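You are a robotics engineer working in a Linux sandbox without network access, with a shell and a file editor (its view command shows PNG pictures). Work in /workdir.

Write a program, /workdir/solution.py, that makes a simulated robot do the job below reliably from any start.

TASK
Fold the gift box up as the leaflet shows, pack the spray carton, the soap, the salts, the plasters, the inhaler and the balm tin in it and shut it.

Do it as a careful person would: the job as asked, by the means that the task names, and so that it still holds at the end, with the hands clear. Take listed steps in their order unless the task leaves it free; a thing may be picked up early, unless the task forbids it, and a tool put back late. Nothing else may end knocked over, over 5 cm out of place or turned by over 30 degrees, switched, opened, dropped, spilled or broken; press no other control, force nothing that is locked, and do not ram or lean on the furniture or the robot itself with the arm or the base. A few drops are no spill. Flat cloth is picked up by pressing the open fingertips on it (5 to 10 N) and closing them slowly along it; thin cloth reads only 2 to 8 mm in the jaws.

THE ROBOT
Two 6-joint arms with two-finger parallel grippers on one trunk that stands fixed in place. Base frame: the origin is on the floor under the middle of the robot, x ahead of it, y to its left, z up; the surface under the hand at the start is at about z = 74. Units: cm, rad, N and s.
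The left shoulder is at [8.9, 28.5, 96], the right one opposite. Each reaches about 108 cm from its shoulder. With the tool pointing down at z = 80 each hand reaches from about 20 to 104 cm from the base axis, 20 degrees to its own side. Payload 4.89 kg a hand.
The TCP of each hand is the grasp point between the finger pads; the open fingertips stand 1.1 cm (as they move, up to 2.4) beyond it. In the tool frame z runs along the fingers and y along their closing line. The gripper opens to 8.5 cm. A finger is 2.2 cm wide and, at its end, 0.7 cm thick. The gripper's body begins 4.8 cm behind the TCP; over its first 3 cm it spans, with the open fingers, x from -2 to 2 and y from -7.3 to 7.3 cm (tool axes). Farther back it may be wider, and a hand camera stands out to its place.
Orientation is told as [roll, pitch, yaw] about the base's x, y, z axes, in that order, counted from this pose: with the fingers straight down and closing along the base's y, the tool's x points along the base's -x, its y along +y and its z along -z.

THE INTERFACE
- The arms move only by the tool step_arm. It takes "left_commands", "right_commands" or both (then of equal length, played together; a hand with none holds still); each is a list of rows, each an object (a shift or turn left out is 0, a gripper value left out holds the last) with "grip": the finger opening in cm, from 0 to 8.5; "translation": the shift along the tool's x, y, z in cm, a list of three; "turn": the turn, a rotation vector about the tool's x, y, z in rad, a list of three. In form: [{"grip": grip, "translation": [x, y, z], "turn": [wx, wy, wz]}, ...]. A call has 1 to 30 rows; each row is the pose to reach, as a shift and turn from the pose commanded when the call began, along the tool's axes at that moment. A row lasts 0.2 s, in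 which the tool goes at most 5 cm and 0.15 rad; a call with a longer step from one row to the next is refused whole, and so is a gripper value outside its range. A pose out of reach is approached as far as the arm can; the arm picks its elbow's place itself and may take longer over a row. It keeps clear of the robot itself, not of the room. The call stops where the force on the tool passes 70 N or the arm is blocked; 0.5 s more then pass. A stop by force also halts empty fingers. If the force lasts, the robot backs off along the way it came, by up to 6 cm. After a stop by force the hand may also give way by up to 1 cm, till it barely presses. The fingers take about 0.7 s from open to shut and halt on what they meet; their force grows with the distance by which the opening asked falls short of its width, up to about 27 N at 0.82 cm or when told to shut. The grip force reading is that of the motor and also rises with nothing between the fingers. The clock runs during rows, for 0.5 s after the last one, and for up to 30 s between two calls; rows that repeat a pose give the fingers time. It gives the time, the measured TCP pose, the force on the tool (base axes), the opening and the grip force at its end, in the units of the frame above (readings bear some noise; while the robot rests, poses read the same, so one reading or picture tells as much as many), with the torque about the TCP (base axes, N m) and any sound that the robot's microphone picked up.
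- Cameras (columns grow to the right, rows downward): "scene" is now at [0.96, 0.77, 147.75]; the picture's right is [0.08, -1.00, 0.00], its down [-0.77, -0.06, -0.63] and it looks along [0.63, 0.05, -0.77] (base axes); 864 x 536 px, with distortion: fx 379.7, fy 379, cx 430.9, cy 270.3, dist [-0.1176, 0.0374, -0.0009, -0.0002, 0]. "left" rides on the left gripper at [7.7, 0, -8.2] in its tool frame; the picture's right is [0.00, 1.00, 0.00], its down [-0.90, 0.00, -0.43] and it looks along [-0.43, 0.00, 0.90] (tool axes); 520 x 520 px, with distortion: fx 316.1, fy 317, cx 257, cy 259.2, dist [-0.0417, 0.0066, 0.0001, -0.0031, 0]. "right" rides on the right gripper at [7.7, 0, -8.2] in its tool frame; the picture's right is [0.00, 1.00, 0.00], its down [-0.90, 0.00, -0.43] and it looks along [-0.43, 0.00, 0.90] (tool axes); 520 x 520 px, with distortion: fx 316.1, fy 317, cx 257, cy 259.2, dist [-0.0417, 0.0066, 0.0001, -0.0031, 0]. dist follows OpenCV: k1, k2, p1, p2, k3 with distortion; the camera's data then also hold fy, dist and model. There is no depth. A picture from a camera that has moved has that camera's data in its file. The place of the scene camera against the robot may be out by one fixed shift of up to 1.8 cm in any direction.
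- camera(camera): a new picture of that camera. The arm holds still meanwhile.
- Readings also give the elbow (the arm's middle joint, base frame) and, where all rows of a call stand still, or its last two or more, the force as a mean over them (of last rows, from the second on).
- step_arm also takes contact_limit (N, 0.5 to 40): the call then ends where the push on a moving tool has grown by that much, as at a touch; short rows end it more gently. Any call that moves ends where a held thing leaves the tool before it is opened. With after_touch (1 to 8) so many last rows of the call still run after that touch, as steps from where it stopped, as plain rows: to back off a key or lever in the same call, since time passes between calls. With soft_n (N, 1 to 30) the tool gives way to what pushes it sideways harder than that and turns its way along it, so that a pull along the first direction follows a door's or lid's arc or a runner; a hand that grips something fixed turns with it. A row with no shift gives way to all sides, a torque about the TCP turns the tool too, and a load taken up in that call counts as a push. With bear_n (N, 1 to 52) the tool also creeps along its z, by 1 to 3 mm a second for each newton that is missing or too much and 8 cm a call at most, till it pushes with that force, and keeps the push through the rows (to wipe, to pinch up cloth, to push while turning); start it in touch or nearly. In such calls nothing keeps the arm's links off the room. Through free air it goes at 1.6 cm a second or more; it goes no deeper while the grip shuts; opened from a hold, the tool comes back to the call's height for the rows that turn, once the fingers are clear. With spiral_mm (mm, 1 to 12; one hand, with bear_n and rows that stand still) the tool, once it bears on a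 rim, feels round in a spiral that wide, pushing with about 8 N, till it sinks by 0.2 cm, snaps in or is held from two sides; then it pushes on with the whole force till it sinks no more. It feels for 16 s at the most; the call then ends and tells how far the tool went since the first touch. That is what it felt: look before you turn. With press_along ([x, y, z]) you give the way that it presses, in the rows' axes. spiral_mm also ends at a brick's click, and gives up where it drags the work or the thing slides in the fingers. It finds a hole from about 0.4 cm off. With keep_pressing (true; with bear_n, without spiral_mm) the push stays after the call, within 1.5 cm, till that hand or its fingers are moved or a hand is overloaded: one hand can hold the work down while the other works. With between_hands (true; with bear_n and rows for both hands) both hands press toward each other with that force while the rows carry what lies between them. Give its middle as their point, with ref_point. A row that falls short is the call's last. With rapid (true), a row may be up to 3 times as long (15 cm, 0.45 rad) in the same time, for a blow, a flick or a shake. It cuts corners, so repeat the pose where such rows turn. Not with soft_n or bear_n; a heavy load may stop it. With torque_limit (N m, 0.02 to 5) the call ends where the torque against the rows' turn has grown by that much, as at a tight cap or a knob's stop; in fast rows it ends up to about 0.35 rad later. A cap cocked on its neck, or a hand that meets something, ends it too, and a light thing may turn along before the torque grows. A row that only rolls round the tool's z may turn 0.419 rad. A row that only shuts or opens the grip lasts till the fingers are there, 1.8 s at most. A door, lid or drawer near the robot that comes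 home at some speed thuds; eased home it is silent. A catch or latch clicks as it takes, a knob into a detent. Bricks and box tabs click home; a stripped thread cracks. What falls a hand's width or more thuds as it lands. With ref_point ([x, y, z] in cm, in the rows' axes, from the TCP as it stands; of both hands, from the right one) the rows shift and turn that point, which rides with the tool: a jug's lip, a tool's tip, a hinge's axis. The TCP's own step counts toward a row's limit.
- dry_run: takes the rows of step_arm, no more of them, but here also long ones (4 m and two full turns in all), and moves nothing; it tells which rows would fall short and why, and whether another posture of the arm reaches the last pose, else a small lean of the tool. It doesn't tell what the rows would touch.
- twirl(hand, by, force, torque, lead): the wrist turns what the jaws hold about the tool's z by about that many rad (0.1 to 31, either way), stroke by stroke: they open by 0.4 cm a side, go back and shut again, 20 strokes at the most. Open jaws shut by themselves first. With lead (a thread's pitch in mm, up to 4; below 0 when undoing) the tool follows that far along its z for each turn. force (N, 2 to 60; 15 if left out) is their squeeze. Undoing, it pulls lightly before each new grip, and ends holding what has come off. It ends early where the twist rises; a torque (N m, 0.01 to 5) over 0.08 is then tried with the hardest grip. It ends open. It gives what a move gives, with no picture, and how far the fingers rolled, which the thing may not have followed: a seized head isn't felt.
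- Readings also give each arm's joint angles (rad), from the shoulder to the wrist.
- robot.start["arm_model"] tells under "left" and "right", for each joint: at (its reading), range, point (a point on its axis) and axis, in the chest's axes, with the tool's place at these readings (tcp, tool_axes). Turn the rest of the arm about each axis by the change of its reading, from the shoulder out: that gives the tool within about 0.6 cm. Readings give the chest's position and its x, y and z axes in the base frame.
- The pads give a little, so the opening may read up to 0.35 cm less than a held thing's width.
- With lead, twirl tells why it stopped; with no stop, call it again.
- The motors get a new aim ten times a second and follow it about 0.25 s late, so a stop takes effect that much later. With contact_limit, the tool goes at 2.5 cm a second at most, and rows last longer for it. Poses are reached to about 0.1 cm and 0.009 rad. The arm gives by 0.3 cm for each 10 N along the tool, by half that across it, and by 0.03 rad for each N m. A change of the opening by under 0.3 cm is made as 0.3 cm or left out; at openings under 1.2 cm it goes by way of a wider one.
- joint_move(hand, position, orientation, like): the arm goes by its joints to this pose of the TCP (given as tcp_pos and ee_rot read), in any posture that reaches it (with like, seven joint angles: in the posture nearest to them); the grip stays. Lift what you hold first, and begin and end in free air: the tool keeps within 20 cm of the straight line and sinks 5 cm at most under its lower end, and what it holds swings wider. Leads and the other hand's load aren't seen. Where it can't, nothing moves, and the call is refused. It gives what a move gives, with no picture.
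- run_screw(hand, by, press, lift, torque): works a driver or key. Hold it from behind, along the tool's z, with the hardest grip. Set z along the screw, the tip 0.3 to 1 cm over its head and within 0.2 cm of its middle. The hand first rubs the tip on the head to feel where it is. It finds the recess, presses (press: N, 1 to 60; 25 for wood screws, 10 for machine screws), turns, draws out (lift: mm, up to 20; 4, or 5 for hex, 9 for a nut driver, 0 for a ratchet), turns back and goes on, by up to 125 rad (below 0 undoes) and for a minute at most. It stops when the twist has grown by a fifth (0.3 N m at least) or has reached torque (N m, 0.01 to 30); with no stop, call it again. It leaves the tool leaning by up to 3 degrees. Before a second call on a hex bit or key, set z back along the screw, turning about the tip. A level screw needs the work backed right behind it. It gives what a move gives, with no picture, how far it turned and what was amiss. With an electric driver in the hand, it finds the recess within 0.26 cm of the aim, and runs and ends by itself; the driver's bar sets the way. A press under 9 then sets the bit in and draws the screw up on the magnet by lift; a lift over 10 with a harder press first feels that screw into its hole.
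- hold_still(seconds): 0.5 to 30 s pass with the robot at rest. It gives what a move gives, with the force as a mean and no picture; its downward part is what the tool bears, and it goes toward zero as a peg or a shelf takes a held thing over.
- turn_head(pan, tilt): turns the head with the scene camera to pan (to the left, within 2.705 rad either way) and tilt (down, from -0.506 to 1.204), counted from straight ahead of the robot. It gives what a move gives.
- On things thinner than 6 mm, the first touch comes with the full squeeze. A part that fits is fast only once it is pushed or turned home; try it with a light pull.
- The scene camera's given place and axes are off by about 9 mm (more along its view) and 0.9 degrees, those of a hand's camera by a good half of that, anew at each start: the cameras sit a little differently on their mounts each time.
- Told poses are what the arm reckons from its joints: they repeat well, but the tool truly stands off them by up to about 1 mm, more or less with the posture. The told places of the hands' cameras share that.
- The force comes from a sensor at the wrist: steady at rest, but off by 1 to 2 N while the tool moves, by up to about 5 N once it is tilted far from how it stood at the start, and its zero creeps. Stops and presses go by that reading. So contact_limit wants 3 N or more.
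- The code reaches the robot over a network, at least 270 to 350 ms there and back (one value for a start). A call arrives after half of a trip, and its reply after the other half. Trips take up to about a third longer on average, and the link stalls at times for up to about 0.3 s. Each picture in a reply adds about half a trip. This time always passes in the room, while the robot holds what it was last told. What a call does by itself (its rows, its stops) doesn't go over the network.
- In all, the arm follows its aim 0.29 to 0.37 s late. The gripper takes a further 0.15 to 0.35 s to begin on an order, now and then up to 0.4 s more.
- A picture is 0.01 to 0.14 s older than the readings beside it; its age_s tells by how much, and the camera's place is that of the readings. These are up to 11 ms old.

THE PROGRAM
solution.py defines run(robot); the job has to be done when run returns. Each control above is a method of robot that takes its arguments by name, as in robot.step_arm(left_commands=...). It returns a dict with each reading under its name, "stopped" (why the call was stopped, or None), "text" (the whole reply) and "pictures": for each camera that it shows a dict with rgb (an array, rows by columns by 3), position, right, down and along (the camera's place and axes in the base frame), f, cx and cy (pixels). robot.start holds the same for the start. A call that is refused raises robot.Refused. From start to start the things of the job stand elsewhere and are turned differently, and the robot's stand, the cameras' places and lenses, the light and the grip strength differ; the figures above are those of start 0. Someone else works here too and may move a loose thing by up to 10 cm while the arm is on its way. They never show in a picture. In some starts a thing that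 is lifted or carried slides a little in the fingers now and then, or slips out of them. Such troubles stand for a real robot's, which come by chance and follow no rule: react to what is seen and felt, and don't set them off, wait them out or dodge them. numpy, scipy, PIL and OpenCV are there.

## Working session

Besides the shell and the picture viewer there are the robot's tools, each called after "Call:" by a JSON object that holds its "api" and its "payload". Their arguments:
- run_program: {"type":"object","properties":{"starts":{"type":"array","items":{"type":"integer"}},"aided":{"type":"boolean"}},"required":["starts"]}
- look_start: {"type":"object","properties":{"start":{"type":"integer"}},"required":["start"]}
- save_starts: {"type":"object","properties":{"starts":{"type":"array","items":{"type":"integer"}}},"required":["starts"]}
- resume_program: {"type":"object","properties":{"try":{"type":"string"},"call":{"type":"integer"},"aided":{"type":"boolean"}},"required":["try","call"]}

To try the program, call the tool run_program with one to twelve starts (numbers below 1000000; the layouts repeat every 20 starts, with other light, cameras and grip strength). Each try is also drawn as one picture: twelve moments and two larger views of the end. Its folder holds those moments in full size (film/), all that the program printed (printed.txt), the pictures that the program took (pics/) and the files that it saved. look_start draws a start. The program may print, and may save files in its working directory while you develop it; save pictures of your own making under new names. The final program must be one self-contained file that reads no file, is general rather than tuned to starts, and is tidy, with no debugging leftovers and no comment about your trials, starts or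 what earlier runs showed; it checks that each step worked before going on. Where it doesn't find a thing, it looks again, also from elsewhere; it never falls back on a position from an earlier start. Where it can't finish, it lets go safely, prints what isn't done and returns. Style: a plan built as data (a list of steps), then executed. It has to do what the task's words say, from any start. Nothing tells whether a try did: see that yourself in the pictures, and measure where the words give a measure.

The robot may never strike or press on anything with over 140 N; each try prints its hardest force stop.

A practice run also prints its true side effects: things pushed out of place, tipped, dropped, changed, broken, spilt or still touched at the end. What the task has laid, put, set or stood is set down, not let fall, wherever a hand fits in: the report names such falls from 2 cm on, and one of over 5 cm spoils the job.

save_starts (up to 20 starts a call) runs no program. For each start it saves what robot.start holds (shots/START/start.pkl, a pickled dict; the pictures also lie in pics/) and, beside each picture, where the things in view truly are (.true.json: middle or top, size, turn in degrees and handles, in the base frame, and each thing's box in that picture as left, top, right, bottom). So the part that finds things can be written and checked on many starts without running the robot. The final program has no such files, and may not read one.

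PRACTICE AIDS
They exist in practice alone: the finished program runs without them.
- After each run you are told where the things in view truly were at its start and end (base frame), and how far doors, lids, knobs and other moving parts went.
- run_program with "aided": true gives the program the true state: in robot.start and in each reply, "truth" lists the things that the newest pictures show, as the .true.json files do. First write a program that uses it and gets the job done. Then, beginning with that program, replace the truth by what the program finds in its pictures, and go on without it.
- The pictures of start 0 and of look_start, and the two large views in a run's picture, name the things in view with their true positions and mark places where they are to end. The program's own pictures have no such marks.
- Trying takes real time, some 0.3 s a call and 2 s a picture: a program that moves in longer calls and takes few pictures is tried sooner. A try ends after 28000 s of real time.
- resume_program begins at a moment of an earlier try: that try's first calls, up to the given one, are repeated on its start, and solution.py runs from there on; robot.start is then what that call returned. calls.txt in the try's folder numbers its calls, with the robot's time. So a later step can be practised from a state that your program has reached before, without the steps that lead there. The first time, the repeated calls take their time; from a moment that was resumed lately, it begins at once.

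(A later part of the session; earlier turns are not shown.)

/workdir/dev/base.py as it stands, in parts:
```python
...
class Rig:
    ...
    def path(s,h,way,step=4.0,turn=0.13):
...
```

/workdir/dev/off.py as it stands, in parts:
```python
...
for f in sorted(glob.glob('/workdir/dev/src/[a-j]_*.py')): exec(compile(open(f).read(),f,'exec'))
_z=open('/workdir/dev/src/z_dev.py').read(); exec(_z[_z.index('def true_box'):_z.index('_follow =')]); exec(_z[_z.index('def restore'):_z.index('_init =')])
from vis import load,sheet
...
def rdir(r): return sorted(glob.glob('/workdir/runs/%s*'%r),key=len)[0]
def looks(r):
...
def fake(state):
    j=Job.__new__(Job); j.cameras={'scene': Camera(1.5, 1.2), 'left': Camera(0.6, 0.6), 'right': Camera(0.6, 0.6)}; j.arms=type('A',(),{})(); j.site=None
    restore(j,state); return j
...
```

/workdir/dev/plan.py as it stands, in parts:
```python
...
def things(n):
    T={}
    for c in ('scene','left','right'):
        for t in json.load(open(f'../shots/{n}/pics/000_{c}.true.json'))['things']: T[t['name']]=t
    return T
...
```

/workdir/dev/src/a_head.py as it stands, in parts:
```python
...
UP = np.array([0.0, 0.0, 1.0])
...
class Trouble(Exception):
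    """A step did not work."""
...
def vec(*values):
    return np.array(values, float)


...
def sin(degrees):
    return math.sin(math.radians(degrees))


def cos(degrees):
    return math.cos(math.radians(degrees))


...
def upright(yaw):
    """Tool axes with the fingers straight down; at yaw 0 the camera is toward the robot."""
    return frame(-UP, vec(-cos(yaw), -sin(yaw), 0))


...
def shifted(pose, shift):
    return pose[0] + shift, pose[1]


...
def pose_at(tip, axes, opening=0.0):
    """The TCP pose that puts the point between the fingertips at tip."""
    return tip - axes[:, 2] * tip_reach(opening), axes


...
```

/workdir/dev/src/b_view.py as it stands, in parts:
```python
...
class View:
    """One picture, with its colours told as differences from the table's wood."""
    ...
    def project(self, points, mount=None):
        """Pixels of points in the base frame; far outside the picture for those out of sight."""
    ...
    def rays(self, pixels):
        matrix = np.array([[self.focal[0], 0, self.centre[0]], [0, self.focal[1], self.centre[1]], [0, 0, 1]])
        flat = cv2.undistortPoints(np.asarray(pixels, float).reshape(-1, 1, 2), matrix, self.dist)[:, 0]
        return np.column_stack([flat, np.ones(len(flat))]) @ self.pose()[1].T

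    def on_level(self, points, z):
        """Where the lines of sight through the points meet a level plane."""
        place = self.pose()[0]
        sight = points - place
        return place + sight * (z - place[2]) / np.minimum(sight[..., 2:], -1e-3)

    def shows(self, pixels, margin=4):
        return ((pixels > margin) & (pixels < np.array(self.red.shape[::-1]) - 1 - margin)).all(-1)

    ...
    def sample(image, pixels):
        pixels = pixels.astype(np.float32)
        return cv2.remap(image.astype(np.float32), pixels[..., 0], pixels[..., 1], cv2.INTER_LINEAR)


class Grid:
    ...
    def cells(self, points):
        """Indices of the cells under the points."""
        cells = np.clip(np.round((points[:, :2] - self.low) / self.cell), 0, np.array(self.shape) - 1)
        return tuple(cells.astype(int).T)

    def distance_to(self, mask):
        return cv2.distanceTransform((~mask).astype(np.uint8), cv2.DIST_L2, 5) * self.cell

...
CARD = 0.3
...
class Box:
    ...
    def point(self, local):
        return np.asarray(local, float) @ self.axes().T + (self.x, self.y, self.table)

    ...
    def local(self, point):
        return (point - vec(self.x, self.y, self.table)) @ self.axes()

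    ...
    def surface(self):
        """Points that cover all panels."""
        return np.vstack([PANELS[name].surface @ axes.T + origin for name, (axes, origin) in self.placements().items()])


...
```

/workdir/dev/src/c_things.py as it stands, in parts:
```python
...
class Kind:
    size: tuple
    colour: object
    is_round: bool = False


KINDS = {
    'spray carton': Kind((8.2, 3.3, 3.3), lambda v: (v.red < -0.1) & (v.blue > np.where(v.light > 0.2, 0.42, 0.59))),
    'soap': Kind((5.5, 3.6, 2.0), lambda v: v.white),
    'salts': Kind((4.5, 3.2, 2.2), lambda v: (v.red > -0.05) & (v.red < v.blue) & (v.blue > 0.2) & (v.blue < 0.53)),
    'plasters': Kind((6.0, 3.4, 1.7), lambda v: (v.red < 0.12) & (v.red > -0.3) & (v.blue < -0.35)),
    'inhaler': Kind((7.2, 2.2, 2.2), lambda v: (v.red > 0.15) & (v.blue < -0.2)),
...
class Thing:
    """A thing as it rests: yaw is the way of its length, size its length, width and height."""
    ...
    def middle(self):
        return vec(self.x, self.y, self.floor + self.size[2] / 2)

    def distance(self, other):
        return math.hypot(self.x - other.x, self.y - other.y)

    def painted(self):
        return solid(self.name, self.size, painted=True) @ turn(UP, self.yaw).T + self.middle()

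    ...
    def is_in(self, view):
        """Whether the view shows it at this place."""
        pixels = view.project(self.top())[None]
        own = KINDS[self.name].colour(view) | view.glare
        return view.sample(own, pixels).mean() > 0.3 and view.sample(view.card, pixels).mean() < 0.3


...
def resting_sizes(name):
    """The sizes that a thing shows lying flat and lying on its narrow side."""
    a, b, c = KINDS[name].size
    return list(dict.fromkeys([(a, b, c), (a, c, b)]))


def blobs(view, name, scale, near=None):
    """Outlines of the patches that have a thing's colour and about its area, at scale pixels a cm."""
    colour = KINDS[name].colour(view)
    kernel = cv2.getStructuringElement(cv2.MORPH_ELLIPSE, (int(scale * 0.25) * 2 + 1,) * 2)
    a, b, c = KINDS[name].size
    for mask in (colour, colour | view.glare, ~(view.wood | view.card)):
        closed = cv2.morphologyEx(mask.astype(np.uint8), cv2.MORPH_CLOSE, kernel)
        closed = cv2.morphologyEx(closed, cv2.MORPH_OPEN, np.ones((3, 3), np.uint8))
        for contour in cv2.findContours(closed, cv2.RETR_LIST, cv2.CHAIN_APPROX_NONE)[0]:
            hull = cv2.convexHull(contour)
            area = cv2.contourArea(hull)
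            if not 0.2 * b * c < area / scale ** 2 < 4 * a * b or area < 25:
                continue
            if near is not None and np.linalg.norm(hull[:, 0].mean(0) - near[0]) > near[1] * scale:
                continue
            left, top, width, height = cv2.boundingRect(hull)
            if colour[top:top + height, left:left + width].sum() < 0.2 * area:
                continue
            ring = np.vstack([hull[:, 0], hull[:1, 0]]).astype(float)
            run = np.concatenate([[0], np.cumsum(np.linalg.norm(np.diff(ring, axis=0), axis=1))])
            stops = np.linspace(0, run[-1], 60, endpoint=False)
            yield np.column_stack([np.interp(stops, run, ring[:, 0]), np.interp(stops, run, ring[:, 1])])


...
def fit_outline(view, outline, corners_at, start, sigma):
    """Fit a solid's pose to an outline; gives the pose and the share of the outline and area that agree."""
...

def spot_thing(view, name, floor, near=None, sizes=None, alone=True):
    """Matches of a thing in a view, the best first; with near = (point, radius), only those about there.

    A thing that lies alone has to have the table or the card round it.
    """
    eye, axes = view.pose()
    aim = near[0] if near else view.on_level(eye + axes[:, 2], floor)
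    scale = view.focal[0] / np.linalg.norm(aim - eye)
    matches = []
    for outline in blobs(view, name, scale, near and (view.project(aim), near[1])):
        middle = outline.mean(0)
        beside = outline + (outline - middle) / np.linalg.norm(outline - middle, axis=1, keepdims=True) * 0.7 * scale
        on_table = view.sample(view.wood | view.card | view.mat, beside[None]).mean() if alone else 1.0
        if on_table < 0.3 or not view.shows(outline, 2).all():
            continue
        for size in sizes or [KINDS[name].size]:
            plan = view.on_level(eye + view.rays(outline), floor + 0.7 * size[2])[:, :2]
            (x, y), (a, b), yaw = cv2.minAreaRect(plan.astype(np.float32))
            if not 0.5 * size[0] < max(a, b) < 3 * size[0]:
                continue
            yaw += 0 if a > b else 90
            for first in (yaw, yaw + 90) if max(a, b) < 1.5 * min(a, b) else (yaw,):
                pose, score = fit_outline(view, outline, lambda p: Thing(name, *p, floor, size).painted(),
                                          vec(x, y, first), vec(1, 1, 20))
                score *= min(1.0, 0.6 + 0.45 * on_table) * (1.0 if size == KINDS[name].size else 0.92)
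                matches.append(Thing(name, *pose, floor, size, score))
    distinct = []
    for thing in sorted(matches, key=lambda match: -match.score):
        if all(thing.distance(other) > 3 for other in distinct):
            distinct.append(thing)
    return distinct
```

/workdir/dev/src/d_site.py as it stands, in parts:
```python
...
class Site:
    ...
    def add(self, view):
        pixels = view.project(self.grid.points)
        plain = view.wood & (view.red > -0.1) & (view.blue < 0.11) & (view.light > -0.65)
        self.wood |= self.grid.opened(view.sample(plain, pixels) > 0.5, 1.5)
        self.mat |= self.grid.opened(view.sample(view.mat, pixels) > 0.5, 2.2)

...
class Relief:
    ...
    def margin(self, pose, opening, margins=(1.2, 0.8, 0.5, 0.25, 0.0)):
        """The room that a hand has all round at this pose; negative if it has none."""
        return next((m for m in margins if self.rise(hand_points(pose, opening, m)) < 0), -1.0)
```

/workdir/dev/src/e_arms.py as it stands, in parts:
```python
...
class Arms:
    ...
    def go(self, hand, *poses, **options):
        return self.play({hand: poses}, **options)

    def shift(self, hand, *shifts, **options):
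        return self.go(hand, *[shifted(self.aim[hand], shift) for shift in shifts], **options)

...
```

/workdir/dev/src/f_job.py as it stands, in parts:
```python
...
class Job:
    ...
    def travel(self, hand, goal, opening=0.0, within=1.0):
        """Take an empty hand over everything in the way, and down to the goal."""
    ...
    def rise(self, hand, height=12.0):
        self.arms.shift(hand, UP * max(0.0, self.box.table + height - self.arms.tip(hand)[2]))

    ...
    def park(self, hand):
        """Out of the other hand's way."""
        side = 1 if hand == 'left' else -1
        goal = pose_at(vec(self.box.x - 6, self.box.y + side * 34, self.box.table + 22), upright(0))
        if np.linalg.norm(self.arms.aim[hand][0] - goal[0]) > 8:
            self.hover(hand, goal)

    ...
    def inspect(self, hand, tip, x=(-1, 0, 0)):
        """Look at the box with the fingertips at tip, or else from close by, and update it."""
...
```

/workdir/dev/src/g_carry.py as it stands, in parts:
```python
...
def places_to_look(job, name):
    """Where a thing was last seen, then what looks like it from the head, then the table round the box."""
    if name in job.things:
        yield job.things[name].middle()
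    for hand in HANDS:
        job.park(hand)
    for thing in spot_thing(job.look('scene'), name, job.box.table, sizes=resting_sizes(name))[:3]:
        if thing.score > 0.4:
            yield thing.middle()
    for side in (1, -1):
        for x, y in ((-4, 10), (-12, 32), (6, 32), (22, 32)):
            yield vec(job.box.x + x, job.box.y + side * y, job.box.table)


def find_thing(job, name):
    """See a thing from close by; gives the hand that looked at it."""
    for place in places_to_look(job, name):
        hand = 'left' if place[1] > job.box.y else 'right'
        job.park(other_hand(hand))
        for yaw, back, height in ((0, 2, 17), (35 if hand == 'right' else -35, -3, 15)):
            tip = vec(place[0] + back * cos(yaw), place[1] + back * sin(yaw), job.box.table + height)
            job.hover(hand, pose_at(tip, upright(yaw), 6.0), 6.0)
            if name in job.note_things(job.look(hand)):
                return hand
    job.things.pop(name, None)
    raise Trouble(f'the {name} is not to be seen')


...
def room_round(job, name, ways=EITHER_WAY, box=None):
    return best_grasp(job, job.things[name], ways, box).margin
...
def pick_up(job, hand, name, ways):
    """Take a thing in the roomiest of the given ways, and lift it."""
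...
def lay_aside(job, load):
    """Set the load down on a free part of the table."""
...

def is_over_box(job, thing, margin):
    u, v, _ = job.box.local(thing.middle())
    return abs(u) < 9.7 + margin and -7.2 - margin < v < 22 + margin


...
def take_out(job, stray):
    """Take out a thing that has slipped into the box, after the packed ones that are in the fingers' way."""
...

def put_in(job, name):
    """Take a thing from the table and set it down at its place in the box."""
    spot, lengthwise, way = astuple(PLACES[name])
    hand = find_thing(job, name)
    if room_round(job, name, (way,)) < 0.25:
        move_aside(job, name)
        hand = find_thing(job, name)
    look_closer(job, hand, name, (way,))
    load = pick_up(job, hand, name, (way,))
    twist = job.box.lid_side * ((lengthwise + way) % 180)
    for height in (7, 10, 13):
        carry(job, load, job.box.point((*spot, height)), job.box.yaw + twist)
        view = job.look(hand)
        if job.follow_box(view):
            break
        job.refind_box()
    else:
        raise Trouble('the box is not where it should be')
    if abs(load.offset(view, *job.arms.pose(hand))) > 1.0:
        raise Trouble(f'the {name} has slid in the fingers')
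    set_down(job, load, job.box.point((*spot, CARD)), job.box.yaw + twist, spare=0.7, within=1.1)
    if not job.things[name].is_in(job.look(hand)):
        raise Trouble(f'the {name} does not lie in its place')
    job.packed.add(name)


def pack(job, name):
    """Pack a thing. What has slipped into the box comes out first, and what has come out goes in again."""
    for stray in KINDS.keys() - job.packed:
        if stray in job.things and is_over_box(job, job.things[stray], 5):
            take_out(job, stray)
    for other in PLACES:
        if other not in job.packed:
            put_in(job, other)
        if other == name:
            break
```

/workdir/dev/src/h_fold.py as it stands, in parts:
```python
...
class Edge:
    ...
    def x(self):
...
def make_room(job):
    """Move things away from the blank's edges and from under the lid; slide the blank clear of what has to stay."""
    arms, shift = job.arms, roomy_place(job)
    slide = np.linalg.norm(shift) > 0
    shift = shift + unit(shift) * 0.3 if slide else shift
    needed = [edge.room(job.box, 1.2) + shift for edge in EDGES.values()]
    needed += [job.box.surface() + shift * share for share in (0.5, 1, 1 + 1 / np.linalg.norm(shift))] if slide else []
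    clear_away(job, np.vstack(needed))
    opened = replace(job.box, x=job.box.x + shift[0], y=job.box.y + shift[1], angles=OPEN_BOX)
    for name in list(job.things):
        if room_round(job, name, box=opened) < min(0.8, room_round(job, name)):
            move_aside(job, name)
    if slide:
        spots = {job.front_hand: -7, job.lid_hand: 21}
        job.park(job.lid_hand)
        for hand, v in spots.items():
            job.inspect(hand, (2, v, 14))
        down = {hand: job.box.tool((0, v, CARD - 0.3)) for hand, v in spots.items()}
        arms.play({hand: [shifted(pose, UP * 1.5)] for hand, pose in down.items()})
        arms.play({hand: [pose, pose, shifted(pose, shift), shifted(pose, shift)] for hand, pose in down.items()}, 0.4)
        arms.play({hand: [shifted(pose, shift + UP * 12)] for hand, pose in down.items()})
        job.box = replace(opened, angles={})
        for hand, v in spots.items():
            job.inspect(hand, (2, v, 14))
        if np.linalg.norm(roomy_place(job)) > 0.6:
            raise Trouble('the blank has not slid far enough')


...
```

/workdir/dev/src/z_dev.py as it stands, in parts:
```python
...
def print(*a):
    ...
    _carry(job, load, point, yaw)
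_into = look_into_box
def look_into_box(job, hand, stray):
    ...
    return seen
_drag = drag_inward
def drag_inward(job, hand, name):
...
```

```bash
cd /workdir/dev; python3 - <<'E'
p='src/g_carry.py'; s=open(p).read()
old=s[s.index('def is_over_box'):s.index('def put_in')]
new='''def is_by_box(job, thing):
    u, v, _ = job.box.local(thing.middle())
    return abs(u) < 14 and -14 < v < 25


def locate_in_views(views, name, place, floors, sizes):
    """The match that two views bear out best, which also tells how high the thing lies; None if neither has one."""
    matches = []
    for floor in floors:
        for size in sizes:
            pair = [thing for view in views for thing in spot_thing(view, name, floor, (place, 14), [size], False)[:1]]
            if pair:
                score = (sum(thing.score for thing in pair) - 0.5 * min(pair[0].distance(pair[-1]), 1.5)) / 2
                matches.append(replace(max(pair, key=lambda thing: thing.score), score=score))
    return max(matches, key=lambda thing: thing.score, default=None)


def look_for_stray(job, hand, stray):
    """Update a thing that has slipped in or by the box, and the packed ones; gives the names of those seen."""
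    u, v, _ = np.clip(job.box.local(job.things[stray].middle()), (-9, -10, 0), (6, 6, 0))
    views, seen = [job.inspect(hand, (u + 2, v + side, 15)) for side in (-4, 4)], set()
    for name in job.packed | {stray}:
        floors = (0, CARD, 0.8, 1.3, 1.8, 2.3, 2.8, 3.5) if name == stray else (CARD,)
        sizes = resting_sizes(name) if name == stray else [job.things[name].size]
        thing = locate_in_views(views, name, job.box.point((u, v, 2)), np.add(floors, job.box.table), sizes)
        if thing and thing.score > (0.15 if name == stray else 0.4):
            job.things[name] = thing
            seen.add(name)
    return seen


def drag_clear(job, hand, name):
    """Press on a thing that leans on a wall or lies close to it, and slide it toward more room."""
    arms, grid, thing, relief = job.arms, job.site.grid, job.things[name], job.relief(without=name)
    room = grid.distance_to((relief.heights > job.box.table + 1) | (job.site.behind_edge < 0))
    way = max((vec(cos(a), sin(a), 0) for a in range(0, 360, 15)),
              key=lambda way: room[grid.cells(thing.middle() + np.outer((1, 2, 3), way))].sum())
    top = thing.middle() + UP * thing.size[2] / 2 + 0.4 * way
    pose = max((pose_at(top, upright(yaw)) for yaw in sorted(range(-90, 91, 15), key=abs)),
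               key=lambda pose: relief.margin(pose, 0))
    job.travel(hand, shifted(pose, UP * 3.5))
    if arms.go(hand, pose_at(vec(*top[:2], job.box.table + 1), pose[1]), step=0.2, touch=4):
        arms.shift(hand, 3 * way, step=0.4)
    job.rise(hand)


def rescue(job, stray):
    """Bring a thing that has slipped in or by the box back to the table, and any packed ones that hem it in."""
    hand = job.front_hand
    job.park(job.lid_hand)
    for _ in range(10):
        seen = look_for_stray(job, hand, stray)
        if stray not in seen:
            return
        thing = job.things[stray]
        near = [job.things[name] for name in seen if job.things[name].distance(thing) < 7]
        free = [other for other in near if other.score > 0.5 and room_round(job, other.name) >= 0.25]
        if not free:
            drag_clear(job, hand, stray)
            continue
        name = min(free, key=thing.distance).name
        job.packed.discard(name)
        lay_aside(job, pick_up(job, hand, name, EITHER_WAY))
        if name == stray:
            return
    raise Trouble(f'the fingers cannot get at the {stray}')


'''
s=s.replace(old,new)
s=s.replace('''        if stray in job.things and is_over_box(job, job.things[stray], 5):
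            take_out(job, stray)''','''        if stray in job.things and is_by_box(job, job.things[stray]):
            rescue(job, stray)''')
s=s.replace("""        if thing.score > 0.4:
            yield thing.middle()""","""        if thing.score > 0.4 and math.hypot(thing.x - job.box.x, thing.y - job.box.y) < 65:
            yield thing.middle()""")
s=s.replace("""    job.things.pop(name, None)
    raise Trouble(f'the {name} is not to be seen')""","""    raise Trouble(f'the {name} is not to be seen')""")
open(p,'w').write(s)
p='src/z_dev.py'; s=open(p).read()
s=s.replace('look_into_box','look_for_stray').replace('drag_inward','drag_clear'); open(p,'w').write(s)
p='src/h_fold.py'; s=open(p).read()
s=s.replace("""    needed += [job.box.surface() + shift * share for share in (0.5, 1, 1 + 1 / np.linalg.norm(shift))] if slide else []
""","""    needed += [job.box.surface() + shift * share for share in (0, 0.5, 1, 1.2)]
""")
open(p,'w').write(s)
E
cat > mkat <<'E'
#!/usr/bin/env python3
# mkat RUN STEP LOOKCALL : state file for resuming at the moment of a look; writes runs/RUN/state99.z -> use from=RUN:STEP at=1
import sys; sys.path.insert(0,'/workdir/dev')
from off import *
r,k,c=sys.argv[1],int(sys.argv[2]),int(sys.argv[3])
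s=pickle.loads(zlib.decompress(open(rdir(r)+'/state%02d.z'%k,'rb').read()))
l=[l for l in looks(r) if l['call']==c][0]; s.update(l['state']); s['aim']=l['pose']
open(rdir(r)+'/state99.z','wb').write(zlib.compress(pickle.dumps(s)))
E
chmod +x mkat; sed -i "s|'/state%02d.z'%int(k)|'/state%02d.z'%(99 if 'at' in o else int(k))|" mk; ./mkat 064 19 340; ./mk dev from=064:19 at=1 stop=19; sed -n '1,3p' ../runs/064_start13/calls.txt; grep -n "^34[01] " ../runs/064_start13/calls.txt
```

```text
064_start13 call 340
1 0.2 s camera
2 3.1 s step_arm
3 3.5 s camera
340:340 817.0 s camera
341:341 820.4 s step_arm
```

Call:
{"api": "resume_program", "payload": {"try": "064_start13", "call": 340, "aided": true}}

```text
start 13: the program ran to its end; ended at 891 s after 36 calls; force stops 0; side effects: gift balm was dropped, not set down; balm tin was let fall 11 cm into its place; picture: runs/065_start13/film.png
truly, at the start (base frame, cm): gift box middle [59.9, -2.7, 74.1], turned 15.0 degrees; spray carton middle [73.8, 37.6, 75.6], turned 119.0 degrees; gift box inside top [59.9, -2.6, 74.3], turned 15.0 degrees; soap middle [85.3, 33.6, 75.0], turned 48.0 degrees; salts middle [61.2, -31.4, 75.1], turned -95.0 degrees; plasters middle [81.9, -28.3, 74.8], turned 45.0 degrees; inhaler middle [49.6, -31.0, 75.1], turned -116.0 degrees; balm tin middle [61.2, 32.1, 74.9], turned -145.0 degrees; gift box inner wall middle [63.9, -17.2, 74.1], turned to 0.0 degrees (shut 90.0, open 0.0); gift box wall top middle [63.2, -14.6, 74.1], turned to -0.0 degrees (shut 90.0, open 0.0); gift box left front ear middle [50.9, -15.3, 74.1], turned to -0.0 degrees (shut 90.0, open 0.0); gift box front wall middle [62.5, -12.0, 74.1], turned to -0.0 degrees (shut 90.0, open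 0.0); gift box right lid wing middle [65.5, 18.4, 74.1], turned to 0.0 degrees (shut 90.0, open 0.0); gift box lid flap middle [52.7, 23.5, 74.1], turned to 0.0 degrees (shut 90.0, open 0.0); gift box lid middle [55.0, 15.2, 74.1], turned to 0.0 degrees (shut 90.0, open 0.0); gift box right back ear middle [69.0, 9.6, 74.1], turned to 0.0 degrees (shut 90.0, open 0.0)
truly, at the end (base frame, cm): gift box middle [60.5, -2.7, 74.1], turned 14.0 degrees; spray carton middle [73.8, 37.6, 75.6], turned 119.0 degrees; gift box inside top [60.5, -2.6, 74.3], turned 14.0 degrees; soap middle [59.6, -3.4, 75.3], turned 14.0 degrees; salts middle [61.2, -31.4, 75.1], turned -95.0 degrees; plasters middle [81.9, -28.3, 74.8], turned 45.0 degrees; inhaler middle [49.6, -31.0, 75.1], turned -116.0 degrees; balm tin middle [54.8, -4.6, 75.2], turned -138.0 degrees; gift box left side middle [51.1, -5.2, 76.6], turned to 88.8 degrees (shut 90.0, open 0.0); gift box wall top middle [62.2, -9.4, 79.0], turned to 80.5 degrees (shut 90.0, open 0.0); gift box left front ear middle [55.7, -11.1, 76.6], turned to 89.6 degrees (shut 90.0, open 0.0); gift box left back ear middle [52.0, 2.3, 76.6], turned to 86.5 degrees (shut 90.0, open 0.0); gift box inner wall middle [62.1, -9.0, 76.7], turned to 98.5 degrees (shut 90.0, open 0.0); gift box front wall middle [62.3, -9.7, 76.6], turned to 89.5 degrees (shut 90.0, open 0.0); gift box back wall middle [58.3, 6.1, 75.6], turned to 37.0 degrees (shut 90.0, open 0.0); gift box left lid wing middle [48.1, 9.7, 82.9], turned to 99.5 degrees (shut 90.0, open 0.0)
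truly, parts that move: gift box inner wall turns from 90 (shut) to 0 (open) degrees: 0 at the start, 0 to 98.5 on the way, 98.5 at the end; gift box wall top turns from 90 (shut) to 0 (open) degrees: -0 at the start, -0 to 80.5 on the way, 80.5 at the end; gift box left front ear turns from 90 (shut) to 0 (open) degrees: -0 at the start, -0 to 89.6 on the way, 89.6 at the end; gift box front wall turns from 90 (shut) to 0 (open) degrees: -0 at the start, -0 to 89.5 on the way, 89.5 at the end; gift box right lid wing turns from 90 (shut) to 0 (open) degrees: 0 at the start, 0 to 100.4 on the way, 100.4 at the end; gift box lid flap turns from 90 (shut) to 0 (open) degrees: 0 at the start, 0 to 53 on the way, 53 at the end; gift box lid turns from 90 (shut) to 0 (open) degrees: 0 at the start, 0 to 3.5 on the way, 3.5 at the end; gift box right back ear turns from 90 (shut) to 0 (open) degrees: 0 at the start, 0 to 86.9 on the way, 86.9 at the end
pack the balm tin: the right hand does not reach its goal
```

```bash
cd /workdir/dev; head -40 ../runs/065_start13/log.txt | cut -c1-160; ./lk 065 340:400 5 0.45
```

```text
19 pack the balm tin: call 340 t 818
   off 341 right 13.0 cm 6.3 deg [-0.1 -0.5  0.6] [-6.49 11.29  0.6 ] ["right joints allow a turn about the tool's z of: [2.967, -2.967]"] [0.41 0.41 0.   1.66 
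!! pack the balm tin: the right hand does not reach its goal
   pic 348 ok 82 5 err 0.09 0.05 -0.1 wt 90/80
   pic 350 ok 123 9 err -0.02 -0.12 -0.2 wt 94/80
   into 350 2.8s 
      balm  [-6.27  1.12  1.2 ] y-40 h1.8 s0.92 room 0.80 true [-6.21  1.19  1.22] y28 t0 unseen set()
   seat 354 balm  -0.10 [-0.16  0.03 -0.05] tilt 0
   seat 368 balm  0.00 [-0.06  0.    0.03] tilt 0
   pic 371 ok 99 5 err 0.11 -0.05 0.2 wt 94/80
   seat 371 balm  0.00 [-0.    0.02  0.03] tilt 1
   placed 376 balm  True 0.97 0.00 [0.14 0.05 0.02] tilt 0
[348, 350, 354, 362, 364, 368, 371, 376]
```

View /tmp/a.png

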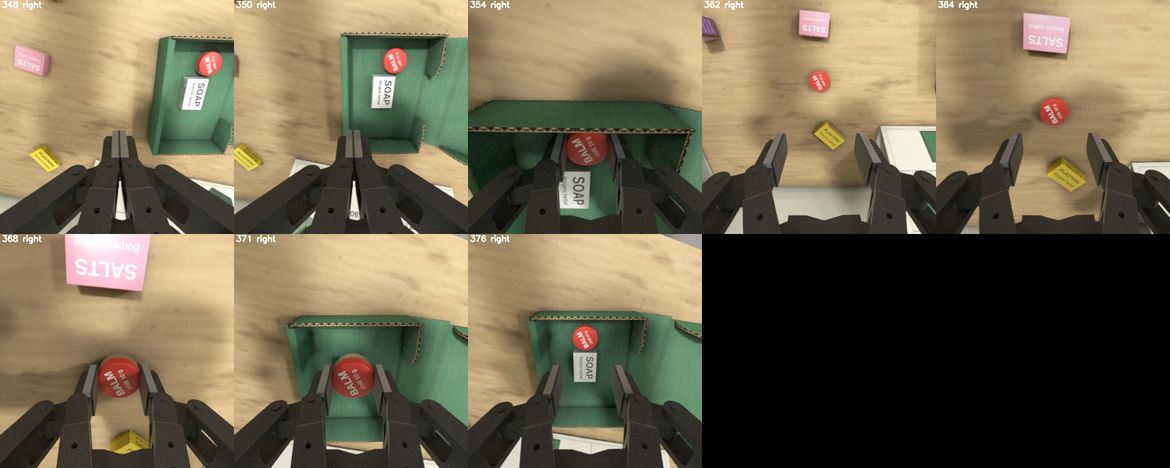

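```bash
cd /workdir/dev; ./mk dev from=063_start13:19 "drop={'balm tin':(-3,-7.6,0),'inhaler':(0,0,20),'plasters':(5.8,-4.2,0),'salts':(3,12,0),'spray carton':(0,-9,0)}"
```

```text
063_start13 call 293
```

Call:
{"api": "resume_program", "payload": {"try": "063_start13", "call": 293, "aided": true}}

```text
start 13: the program ran to its end; ended at 1178 s after 225 calls; force stops 0; side effects: gift balm was dropped, not set down; balm tin was let fall 6 cm into its place; picture: runs/066_start13/film.png
truly, at the start (base frame, cm): gift box middle [59.9, -2.7, 74.1], turned 15.0 degrees; spray carton middle [73.8, 37.6, 75.6], turned 119.0 degrees; gift box inside top [59.9, -2.6, 74.3], turned 15.0 degrees; soap middle [85.3, 33.6, 75.0], turned 48.0 degrees; salts middle [61.2, -31.4, 75.1], turned -95.0 degrees; plasters middle [81.9, -28.3, 74.8], turned 45.0 degrees; inhaler middle [49.6, -31.0, 75.1], turned -116.0 degrees; balm tin middle [61.2, 32.1, 74.9], turned -145.0 degrees; gift box inner wall middle [63.9, -17.2, 74.1], turned to 0.0 degrees (shut 90.0, open 0.0); gift box wall top middle [63.2, -14.6, 74.1], turned to -0.0 degrees (shut 90.0, open 0.0); gift box left front ear middle [50.9, -15.3, 74.1], turned to -0.0 degrees (shut 90.0, open 0.0); gift box front wall middle [62.5, -12.0, 74.1], turned to -0.0 degrees (shut 90.0, open 0.0); gift box right lid wing middle [65.5, 18.4, 74.1], turned to 0.0 degrees (shut 90.0, open 0.0); gift box lid flap middle [52.7, 23.5, 74.1], turned to 0.0 degrees (shut 90.0, open 0.0); gift box lid middle [55.0, 15.2, 74.1], turned to 0.0 degrees (shut 90.0, open 0.0); gift box right back ear middle [69.0, 9.6, 74.1], turned to 0.0 degrees (shut 90.0, open 0.0)
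truly, at the end (base frame, cm): gift box middle [60.5, -2.7, 74.1], turned 14.0 degrees; spray carton middle [73.8, 37.6, 75.6], turned 119.0 degrees; gift box inside top [60.5, -2.6, 74.3], turned 14.0 degrees; soap middle [59.6, -3.4, 75.3], turned 14.0 degrees; salts middle [61.2, -31.4, 75.1], turned -95.0 degrees; plasters middle [81.9, -28.3, 74.8], turned 45.0 degrees; inhaler middle [49.6, -31.0, 75.1], turned -116.0 degrees; balm tin middle [61.8, -15.9, 74.9], turned 172.0 degrees; gift box lid flap middle [55.3, 17.6, 87.6], turned to 53.0 degrees (shut 90.0, open 0.0); gift box lid middle [56.5, 12.8, 81.4], turned to 3.5 degrees (shut 90.0, open 0.0); gift box right lid wing middle [65.3, 14.1, 82.9], turned to 100.4 degrees (shut 90.0, open 0.0); purple sample bottle middle [61.6, -49.0, 77.5], turned -78.0 degrees; gift box left lid wing middle [48.1, 9.7, 82.9], turned to 99.5 degrees (shut 90.0, open 0.0); green sample bottle middle [67.6, -58.0, 77.5], turned -96.0 degrees; gift box back wall middle [58.3, 6.1, 75.6], turned to 37.0 degrees (shut 90.0, open 0.0); gift box wall top middle [62.2, -9.4, 79.0], turned to 80.5 degrees (shut 90.0, open 0.0)
truly, parts that move: gift box inner wall turns from 90 (shut) to 0 (open) degrees: 0 at the start, 0 to 98.5 on the way, 98.5 at the end; gift box wall top turns from 90 (shut) to 0 (open) degrees: -0 at the start, -0 to 80.5 on the way, 80.5 at the end; gift box left front ear turns from 90 (shut) to 0 (open) degrees: -0 at the start, -0 to 89.6 on the way, 89.6 at the end; gift box front wall turns from 90 (shut) to 0 (open) degrees: -0 at the start, -0 to 89.5 on the way, 89.5 at the end; gift box right lid wing turns from 90 (shut) to 0 (open) degrees: 0 at the start, 0 to 100.4 on the way, 100.4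 at the end; gift box lid flap turns from 90 (shut) to 0 (open) degrees: 0 at the start, 0 to 53 on the way, 53 at the end; gift box lid turns from 90 (shut) to 0 (open) degrees: 0 at the start, 0 to 3.5 on the way, 3.5 at the end; gift box right back ear turns from 90 (shut) to 0 (open) degrees: 0 at the start, 0 to 86.9 on the way, 86.9 at the end
pack the balm tin: dropped for a test
the balm tin is not in the fingers
pack the balm tin: the balm tin is not to be seen
pack the balm tin: the balm tin is not to be seen
pack the balm tin: the balm tin is not to be seen
pack the balm tin: the balm tin is not to be seen
Not done: pack the balm tin; pack the inhaler; pack the plasters; pack the salts; pack the spray carton; shut the lid
```

```bash
cd /workdir/dev; grep -v "pic \|seat\|not in the fingers" ../runs/066_start13/log.txt | cut -c1-140 | head -70
```

```text
19 pack the balm tin: call 293 t 720
   DROP 305 [-3.01 -7.6   8.98]
!! pack the balm tin: dropped for a test
   into 314 1.5s unseen {'balm tin'}
!! pack the balm tin: the balm tin is not to be seen
   into 366 1.6s unseen {'balm tin'}
!! pack the balm tin: the balm tin is not to be seen
   into 418 1.6s unseen {'balm tin'}
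!! pack the balm tin: the balm tin is not to be seen
   into 470 1.5s unseen {'balm tin'}
!! pack the balm tin: the balm tin is not to be seen
!! Not done: pack the balm tin; pack the inhaler; pack the plasters; pack the salts; pack the spray carton; shut the lid
```

```bash
cd /workdir/dev; cat > t_tin.py <<'E'
from off import *
ims=[];ms=[]
for l in looks(sys.argv[1]):
    t=l['truth'].get('balm tin')
    if l['call']>int(sys.argv[2]) and t and l['camera']!='scene' and len(ims)<10:
        j=fake(l['state']); v=View(l['pic'],j.cameras[l['camera']])
        p=v.project(vec(*t['centre'])); r=int(3.2*316/np.linalg.norm(v.pose()[0]-t['centre']))
        if not v.shows(p,20): continue
        c=lambda im:cv2.resize(cv2.getRectSubPix(im,(2*r,2*r),tuple(map(float,p))),(200,200),interpolation=cv2.INTER_CUBIC)
        m=np.zeros((520,520,3),np.uint8); m[v.wood]=(150,120,60); m[v.card]=(0,120,0); m[v.white]=255; m[KINDS['balm tin'].colour(v)]=(255,0,0)
        ims.append(c(l['pic']['rgb'])); ms.append(c(m)); x,y=p.astype(int); print(l['call'],t.get('tilt'),[round(float(a[y,x]),2) for a in (v.red,v.blue,v.light)],v.pose()[0]-t['centre'],[round(float(m.score),2) for m in spot_thing(v,'balm tin',74,sizes=resting_sizes('balm tin'))])
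cv2.imwrite('/tmp/a.png',np.vstack([np.hstack(a[i:i+5]) for i in (0,5) for a in (ims,ms)])[...,::-1])
E
python3 t_tin.py 066 306
```

```text
312 180 [-0.19, 0.29, 0.25] [-6.42 -0.58 24.93] []
314 180 [-0.18, 0.25, -0.11] [-8.53  7.37 24.92] [0.07]
316 180 [-0.18, 0.28, 0.06] [-7.74  4.66 26.43] []
318 180 [-0.19, 0.26, 0.0] [-10.69  -1.29  24.39] []
324 180 [-0.15, 0.34, -1.12] [-14.56 -47.59  24.34] [0.26, 0.07]
329 180 [-0.18, 0.15, -1.93] [-13.25  29.04  23.4 ] []
333 180 [-0.14, 0.29, -1.49] [-21.31  51.09  23.31] []
344 180 [-0.19, 0.26, 0.06] [-10.86   2.79  26.4 ] []
346 180 [-0.18, 0.25, 0.02] [-13.67  -3.16  24.38] []
348 180 [-0.19, 0.27, 0.12] [-18.63 -19.17  26.5 ] [0.11]
```

View /tmp/a.png

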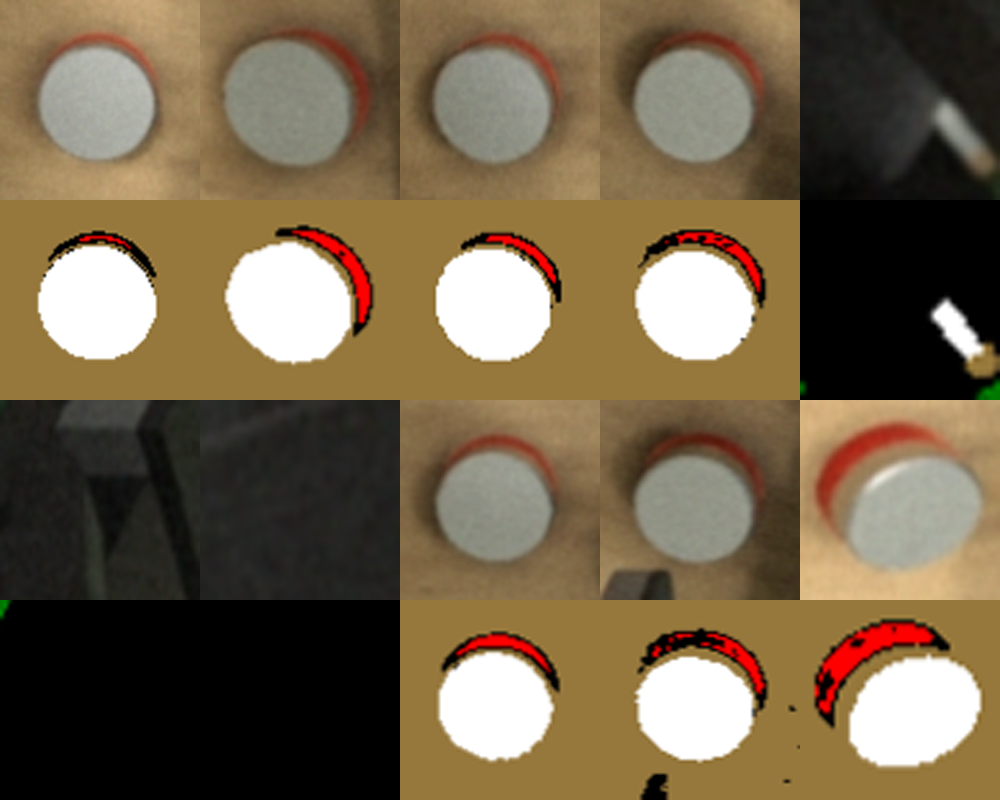

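```bash
cd /workdir/dev; python3 - <<'E'
p='src/c_things.py'; s=open(p).read()
s=s.replace('''    for mask in (colour, colour | view.glare, ~(view.wood | view.card)):
''','''    masks = [(colour, mask) for mask in (colour, colour | view.glare, ~(view.wood | view.card))]
    for colour, mask in masks + [(view.white, view.white)] * KINDS[name].is_tin:
''')
s=s.replace('is_round','is_tin')
s=s.replace('''    """Outlines of the patches that have a thing's colour and about its area, at scale pixels a cm."""
''','''    """Outlines of the patches that have a thing's colour and about its area, at scale pixels a cm.

    A tin that lies upside down looks white.
    """
''')
s=s.replace("own = KINDS[self.name].colour(view) | view.glare","own = KINDS[self.name].colour(view) | view.glare | view.white")
open(p,'w').write(s)
E
grep -n is_round src/*.py; python3 t_tin.py 066 306 | cut -c1-120; cat > t_fp.py <<'E'
from off import *
# false matches of the tin
n=0;good=[]
for r in sys.argv[1:]:
    for l in looks(r):
        if l['call']>40 and l['call']<260 or not l['state']['box']: continue
        j=fake(l['state']); v=View(l['pic'],j.cameras[l['camera']]); t=l['truth'].get('balm tin'); n+=1
        for m in spot_thing(v,'balm tin',74,sizes=resting_sizes('balm tin') if l['camera']!='scene' else None):
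            d=np.linalg.norm(m.middle()[:2]-t['centre'][:2]) if t else 99
            if d>3 and m.score>0.55: print(r,l['call'],l['camera'],'%.2f'%m.score,m.size,m.middle(),[k for k,x in l['truth'].items() if np.linalg.norm(m.middle()[:2]-x['centre'][:2])<4])
print(n)
E
python3 t_fp.py 063_start13 063_start14 063_start17 | cut -c1-150
```

```text
312 180 [-0.19, 0.29, 0.25] [-6.42 -0.58 24.93] [0.92, 0.18, 0.15]
314 180 [-0.18, 0.25, -0.11] [-8.53  7.37 24.92] [0.54, 0.16, 0.11, 0.07]
316 180 [-0.18, 0.28, 0.06] [-7.74  4.66 26.43] [0.82, 0.22, 0.19, 0.11]
318 180 [-0.19, 0.26, 0.0] [-10.69  -1.29  24.39] [0.63, 0.28, 0.23]
324 180 [-0.15, 0.34, -1.12] [-14.56 -47.59  24.34] [0.26, 0.07]
329 180 [-0.18, 0.15, -1.93] [-13.25  29.04  23.4 ] [0.43]
333 180 [-0.14, 0.29, -1.49] [-21.31  51.09  23.31] []
344 180 [-0.19, 0.26, 0.06] [-10.86   2.79  26.4 ] [0.84, 0.38, 0.23, 0.13]
346 180 [-0.18, 0.25, 0.02] [-13.67  -3.16  24.38] [0.56, 0.46]
348 180 [-0.19, 0.27, 0.12] [-18.63 -19.17  26.5 ] [0.45, 0.11, 0.09]Traceback (most recent call last):
  File "/workdir/dev/t_fp.py", line 10, in <module>
    if d>3 and m.score>0.55: print(r,l['call'],l['camera'],'%.2f'%m.score,m.size,m.middle(),[k for k,x in l['truth'].items() if np.linalg.norm(m.middle()[:2]-x['centre'][:2])<4])
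                                                                                                                                                              ~^^^^^^^^^^
KeyError: 'centre'
```

```bash
cd /workdir/dev; python3 - <<'E'
p='src/c_things.py'; s=open(p).read()
s=s.replace('''    masks = [(colour, mask) for mask in (colour, colour | view.glare, ~(view.wood | view.card))]
    for colour, mask in masks + [(view.white, view.white)] * KINDS[name].is_tin:
''','''    for mask in (colour, colour | view.glare, ~(view.wood | view.card)):
''')
s=s.replace('''def blobs(view, name, scale, near=None):
    """Outlines of the patches that have a thing's colour and about its area, at scale pixels a cm.

    A tin that lies upside down looks white.
    """
    colour = KINDS[name].colour(view)
''','''def blobs(view, name, colour, scale, near):
    """Outlines of the patches that have the colour and about a thing's area, at scale pixels a cm."""
''')
old=s[s.index('def spot_thing'):]
new='''def spot_thing(view, name, floor, near=None, sizes=None, alone=True):
    """Matches of a thing in a view, the best first; with near = (point, radius), only those about there.

    A thing that lies alone has to have the table or the card round it. A tin that lies upside down shows a white disc.
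    """
    eye, axes = view.pose()
    aim = near[0] if near else view.on_level(eye + axes[:, 2], floor)
    scale = view.focal[0] / np.linalg.norm(aim - eye)
    looks = [(KINDS[name].colour(view), slice(None))]
    if KINDS[name].is_tin and sizes:
        looks.append((view.white, slice(1, None, 2)))
    matches = []
    for colour, shown in looks:
        for outline in blobs(view, name, colour, scale, near and (view.project(aim), near[1])):
            outward = outline - outline.mean(0)
            beside = outline + outward / np.linalg.norm(outward, axis=1, keepdims=True) * 0.7 * scale
            on_table = view.sample(view.wood | view.card | view.mat, beside[None]).mean() if alone else 1.0
            if on_table > 0.3 and view.shows(outline, 2).all():
                for size in sizes or [KINDS[name].size]:
                    trust = min(1.0, 0.6 + 0.45 * on_table) * (1.0 if size == KINDS[name].size else 0.92)
                    matches += [replace(thing, score=thing.score * trust)
                                for thing in fit_thing(view, outline, name, floor, size, shown)]
    distinct = []
    for thing in sorted(matches, key=lambda match: -match.score):
        if all(thing.distance(other) > 3 for other in distinct):
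            distinct.append(thing)
    return distinct


'''
fit='''def fit_thing(view, outline, name, floor, size, shown):
    """The ways in which a thing, or the shown ones of its corners, may fit an outline."""
    plan = view.on_level(view.pose()[0] + view.rays(outline), floor + 0.7 * size[2])[:, :2]
    (x, y), (a, b), yaw = cv2.minAreaRect(plan.astype(np.float32))
    if 0.5 * size[0] < max(a, b) < 3 * size[0]:
        yaw += 0 if a > b else 90
        for first in (yaw, yaw + 90) if max(a, b) < 1.5 * min(a, b) else (yaw,):
            pose, score = fit_outline(view, outline, lambda p: Thing(name, *p, floor, size).painted()[shown],
                                      vec(x, y, first), vec(1, 1, 20))
            yield Thing(name, *pose, floor, size, score)


'''
s=s.replace(old,fit+new); open(p,'w').write(s)
E
python3 t_tin.py 066 306 | cut -c1-120; sed -i "s/if np.linalg.norm(m.middle()\[:2\]-x\['centre'\]/if 'centre' in x and np.linalg.norm(m.middle()[:2]-x['centre']/" t_fp.py;  python3 t_fp.py 063_start13 063_start14 063_start17 | cut -c1-150
```

```text
312 180 [-0.19, 0.29, 0.25] [-6.42 -0.58 24.93] [1.0, 0.36, 0.05]
314 180 [-0.18, 0.25, -0.11] [-8.53  7.37 24.92] [0.9, 0.1, 0.09, 0.07]
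316 180 [-0.18, 0.28, 0.06] [-7.74  4.66 26.43] [1.0, 0.08, 0.07, 0.06]
318 180 [-0.19, 0.26, 0.0] [-10.69  -1.29  24.39] [0.96, 0.64, 0.11]
324 180 [-0.15, 0.34, -1.12] [-14.56 -47.59  24.34] [0.26, 0.07]
329 180 [-0.18, 0.15, -1.93] [-13.25  29.04  23.4 ] [0.37]
333 180 [-0.14, 0.29, -1.49] [-21.31  51.09  23.31] []
344 180 [-0.19, 0.26, 0.06] [-10.86   2.79  26.4 ] [1.0, 0.08, 0.07]
346 180 [-0.18, 0.25, 0.02] [-13.67  -3.16  24.38] [0.93, 0.25]
348 180 [-0.19, 0.27, 0.12] [-18.63 -19.17  26.5 ] [0.9, 0.62, 0.11]
063_start13 12 left 0.56 (3.7, 1.8, 3.7) [80.36  5.37 75.85] []
063_start13 281 left 0.57 (3.7, 3.7, 1.8) [91.81 47.61 74.9 ] []
063_start13 401 right 0.74 (3.7, 1.8, 3.7) [64.27  1.47 75.85] ['salts']
063_start13 401 right 0.60 (3.7, 1.8, 3.7) [62.31 -3.77 75.85] ['gift box', 'soap', 'plasters', 'gift box lid']
063_start14 20 left 0.59 (3.7, 3.7, 1.8) [93.12 20.44 74.9 ] []
063_start14 31 left 0.55 (3.7, 1.8, 3.7) [60.82 22.66 75.85] ['soap']
063_start14 413 left 0.63 (3.7, 1.8, 3.7) [ 44.65 -13.51  75.85] ['spray carton']
063_start17 4 right 0.57 (3.7, 1.8, 3.7) [108.09 -46.02  75.85] []
063_start17 13 right 0.57 (3.7, 1.8, 3.7) [103.23 -46.2   75.85] []
063_start17 329 right 0.55 (3.7, 1.8, 3.7) [ 48.67 -56.1   75.85] []
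063_start17 355 right 0.67 (3.7, 1.8, 3.7) [ 72.7  -41.54  75.85] []
159
```

```bash
cd /workdir/dev; python3 - <<'E'
p='src/c_things.py'; s=open(p).read()
old=s[s.index('    looks = [(KINDS'):s.index('    distinct = []')]
new='''    kind, matches = KINDS[name], []
    looks = [(kind.colour(view), sizes or [kind.size], slice(None))]
    if kind.is_tin and kind.size in (sizes or ()):
        looks.append((view.white, [kind.size], slice(1, None, 2)))
    for colour, possible_sizes, shown in looks:
        for outline in blobs(view, name, colour, scale, near and (view.project(aim), near[1])):
            outward = outline - outline.mean(0)
            beside = outline + outward / np.linalg.norm(outward, axis=1, keepdims=True) * 0.7 * scale
            on_table = view.sample(view.wood | view.card | view.mat, beside[None]).mean() if alone else 1.0
            if on_table < 0.3 or not view.shows(outline, 2).all():
                continue
            for size in possible_sizes:
                trust = min(1.0, 0.6 + 0.45 * on_table) * (1.0 if size == kind.size else 0.92)
                matches += [replace(thing, score=thing.score * trust)
                            for thing in fit_thing(view, outline, name, floor, size, shown)]
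'''
s=s.replace(old,new); open(p,'w').write(s)
E
./mk dev from=063_start13:19 "drop={'balm tin':(-3,-7.6,0),'inhaler':(0,0,20),'plasters':(5.8,-4.2,0),'salts':(3,12,0),'spray carton':(0,-9,0)}"
```

```text
063_start13 call 293
```

Call:
{"api": "resume_program", "payload": {"try": "063_start13", "call": 293, "aided": true}}

```text
start 13: the program ran to its end; ended at 2198 s after 678 calls; force stops 0; side effects: gift salts was dropped, not set down; salts was let fall 23 cm into its place; picture: runs/067_start13/film.png
truly, at the start (base frame, cm): gift box middle [59.9, -2.7, 74.1], turned 15.0 degrees; spray carton middle [73.8, 37.6, 75.6], turned 119.0 degrees; gift box inside top [59.9, -2.6, 74.3], turned 15.0 degrees; soap middle [85.3, 33.6, 75.0], turned 48.0 degrees; salts middle [61.2, -31.4, 75.1], turned -95.0 degrees; plasters middle [81.9, -28.3, 74.8], turned 45.0 degrees; inhaler middle [49.6, -31.0, 75.1], turned -116.0 degrees; balm tin middle [61.2, 32.1, 74.9], turned -145.0 degrees; gift box inner wall middle [63.9, -17.2, 74.1], turned to 0.0 degrees (shut 90.0, open 0.0); gift box wall top middle [63.2, -14.6, 74.1], turned to -0.0 degrees (shut 90.0, open 0.0); gift box left front ear middle [50.9, -15.3, 74.1], turned to -0.0 degrees (shut 90.0, open 0.0); gift box front wall middle [62.5, -12.0, 74.1], turned to -0.0 degrees (shut 90.0, open 0.0); gift box right lid wing middle [65.5, 18.4, 74.1], turned to 0.0 degrees (shut 90.0, open 0.0); gift box lid flap middle [52.7, 23.5, 74.1], turned to 0.0 degrees (shut 90.0, open 0.0); gift box lid middle [55.0, 15.2, 74.1], turned to 0.0 degrees (shut 90.0, open 0.0); gift box right back ear middle [69.0, 9.6, 74.1], turned to 0.0 degrees (shut 90.0, open 0.0)
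truly, at the end (base frame, cm): gift box middle [60.6, -2.7, 74.1], turned 15.0 degrees; spray carton middle [73.8, 37.6, 75.6], turned 119.0 degrees; gift box inside top [60.5, -2.5, 74.3], turned 15.0 degrees; soap middle [59.6, -3.4, 75.3], turned 14.0 degrees; salts middle [46.2, -36.3, 76.2], turned -6.0 degrees; plasters middle [65.8, -2.8, 75.1], turned 15.0 degrees; inhaler middle [59.3, -7.3, 75.4], turned -166.0 degrees; balm tin middle [54.8, -4.7, 75.2], turned -138.0 degrees; gift box lid flap middle [54.9, 19.3, 85.6], turned to 52.8 degrees (shut 90.0, open 0.0); gift box lid middle [56.3, 13.7, 80.1], turned to 2.8 degrees (shut 90.0, open 0.0); gift box right lid wing middle [65.1, 15.3, 81.7], turned to 100.3 degrees (shut 90.0, open 0.0); purple sample bottle middle [61.6, -49.0, 77.5], turned -78.0 degrees; gift box left lid wing middle [47.9, 10.8, 81.8], turned to 99.4 degrees (shut 90.0, open 0.0); green sample bottle middle [67.6, -58.0, 77.5], turned -96.0 degrees; gift box back wall middle [58.3, 6.3, 75.3], turned to 29.6 degrees (shut 90.0, open 0.0); gift box wall top middle [62.3, -9.3, 79.0], turned to 80.6 degrees (shut 90.0, open 0.0)
truly, parts that move: gift box inner wall turns from 90 (shut) to 0 (open) degrees: 0 at the start, 0 to 98.5 on the way, 98.4 at the end; gift box wall top turns from 90 (shut) to 0 (open) degrees: -0 at the start, -0 to 80.6 on the way, 80.6 at the end; gift box left front ear turns from 90 (shut) to 0 (open) degrees: -0 at the start, -0 to 89.6 on the way, 89.6 at the end; gift box front wall turns from 90 (shut) to 0 (open) degrees: -0 at the start, -0 to 89.5 on the way, 89.5 at the end; gift box right lid wing turns from 90 (shut) to 0 (open) degrees: 0 at the start, 0 to 100.4 on the way, 100.3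 at the end; gift box lid flap turns from 90 (shut) to 0 (open) degrees: 0 at the start, 0 to 53 on the way, 52.8 at the end; gift box lid turns from 90 (shut) to 0 (open) degrees: 0 at the start, 0 to 3.5 on the way, 2.8 at the end; gift box right back ear turns from 90 (shut) to 0 (open) degrees: 0 at the start, 0 to 91.4 on the way, 87 at the end
pack the balm tin: dropped for a test
the balm tin is not in the fingers
pack the inhaler: dropped for a test
the inhaler is not in the fingers
pack the plasters: dropped for a test
the plasters is not in the fingers
pack the plasters: the fingers cannot get at the plasters
pack the plasters: the fingers cannot get at the plasters
pack the plasters: the fingers cannot get at the plasters
pack the salts: dropped for a test
the salts is not in the fingers
pack the salts: the hand does not get on
the hand does not get on
pack the salts: the salts is not to be seen
pack the salts: the salts is not to be seen
pack the salts: the salts is not to be seen
Not done: pack the salts; pack the spray carton; shut the lid
```

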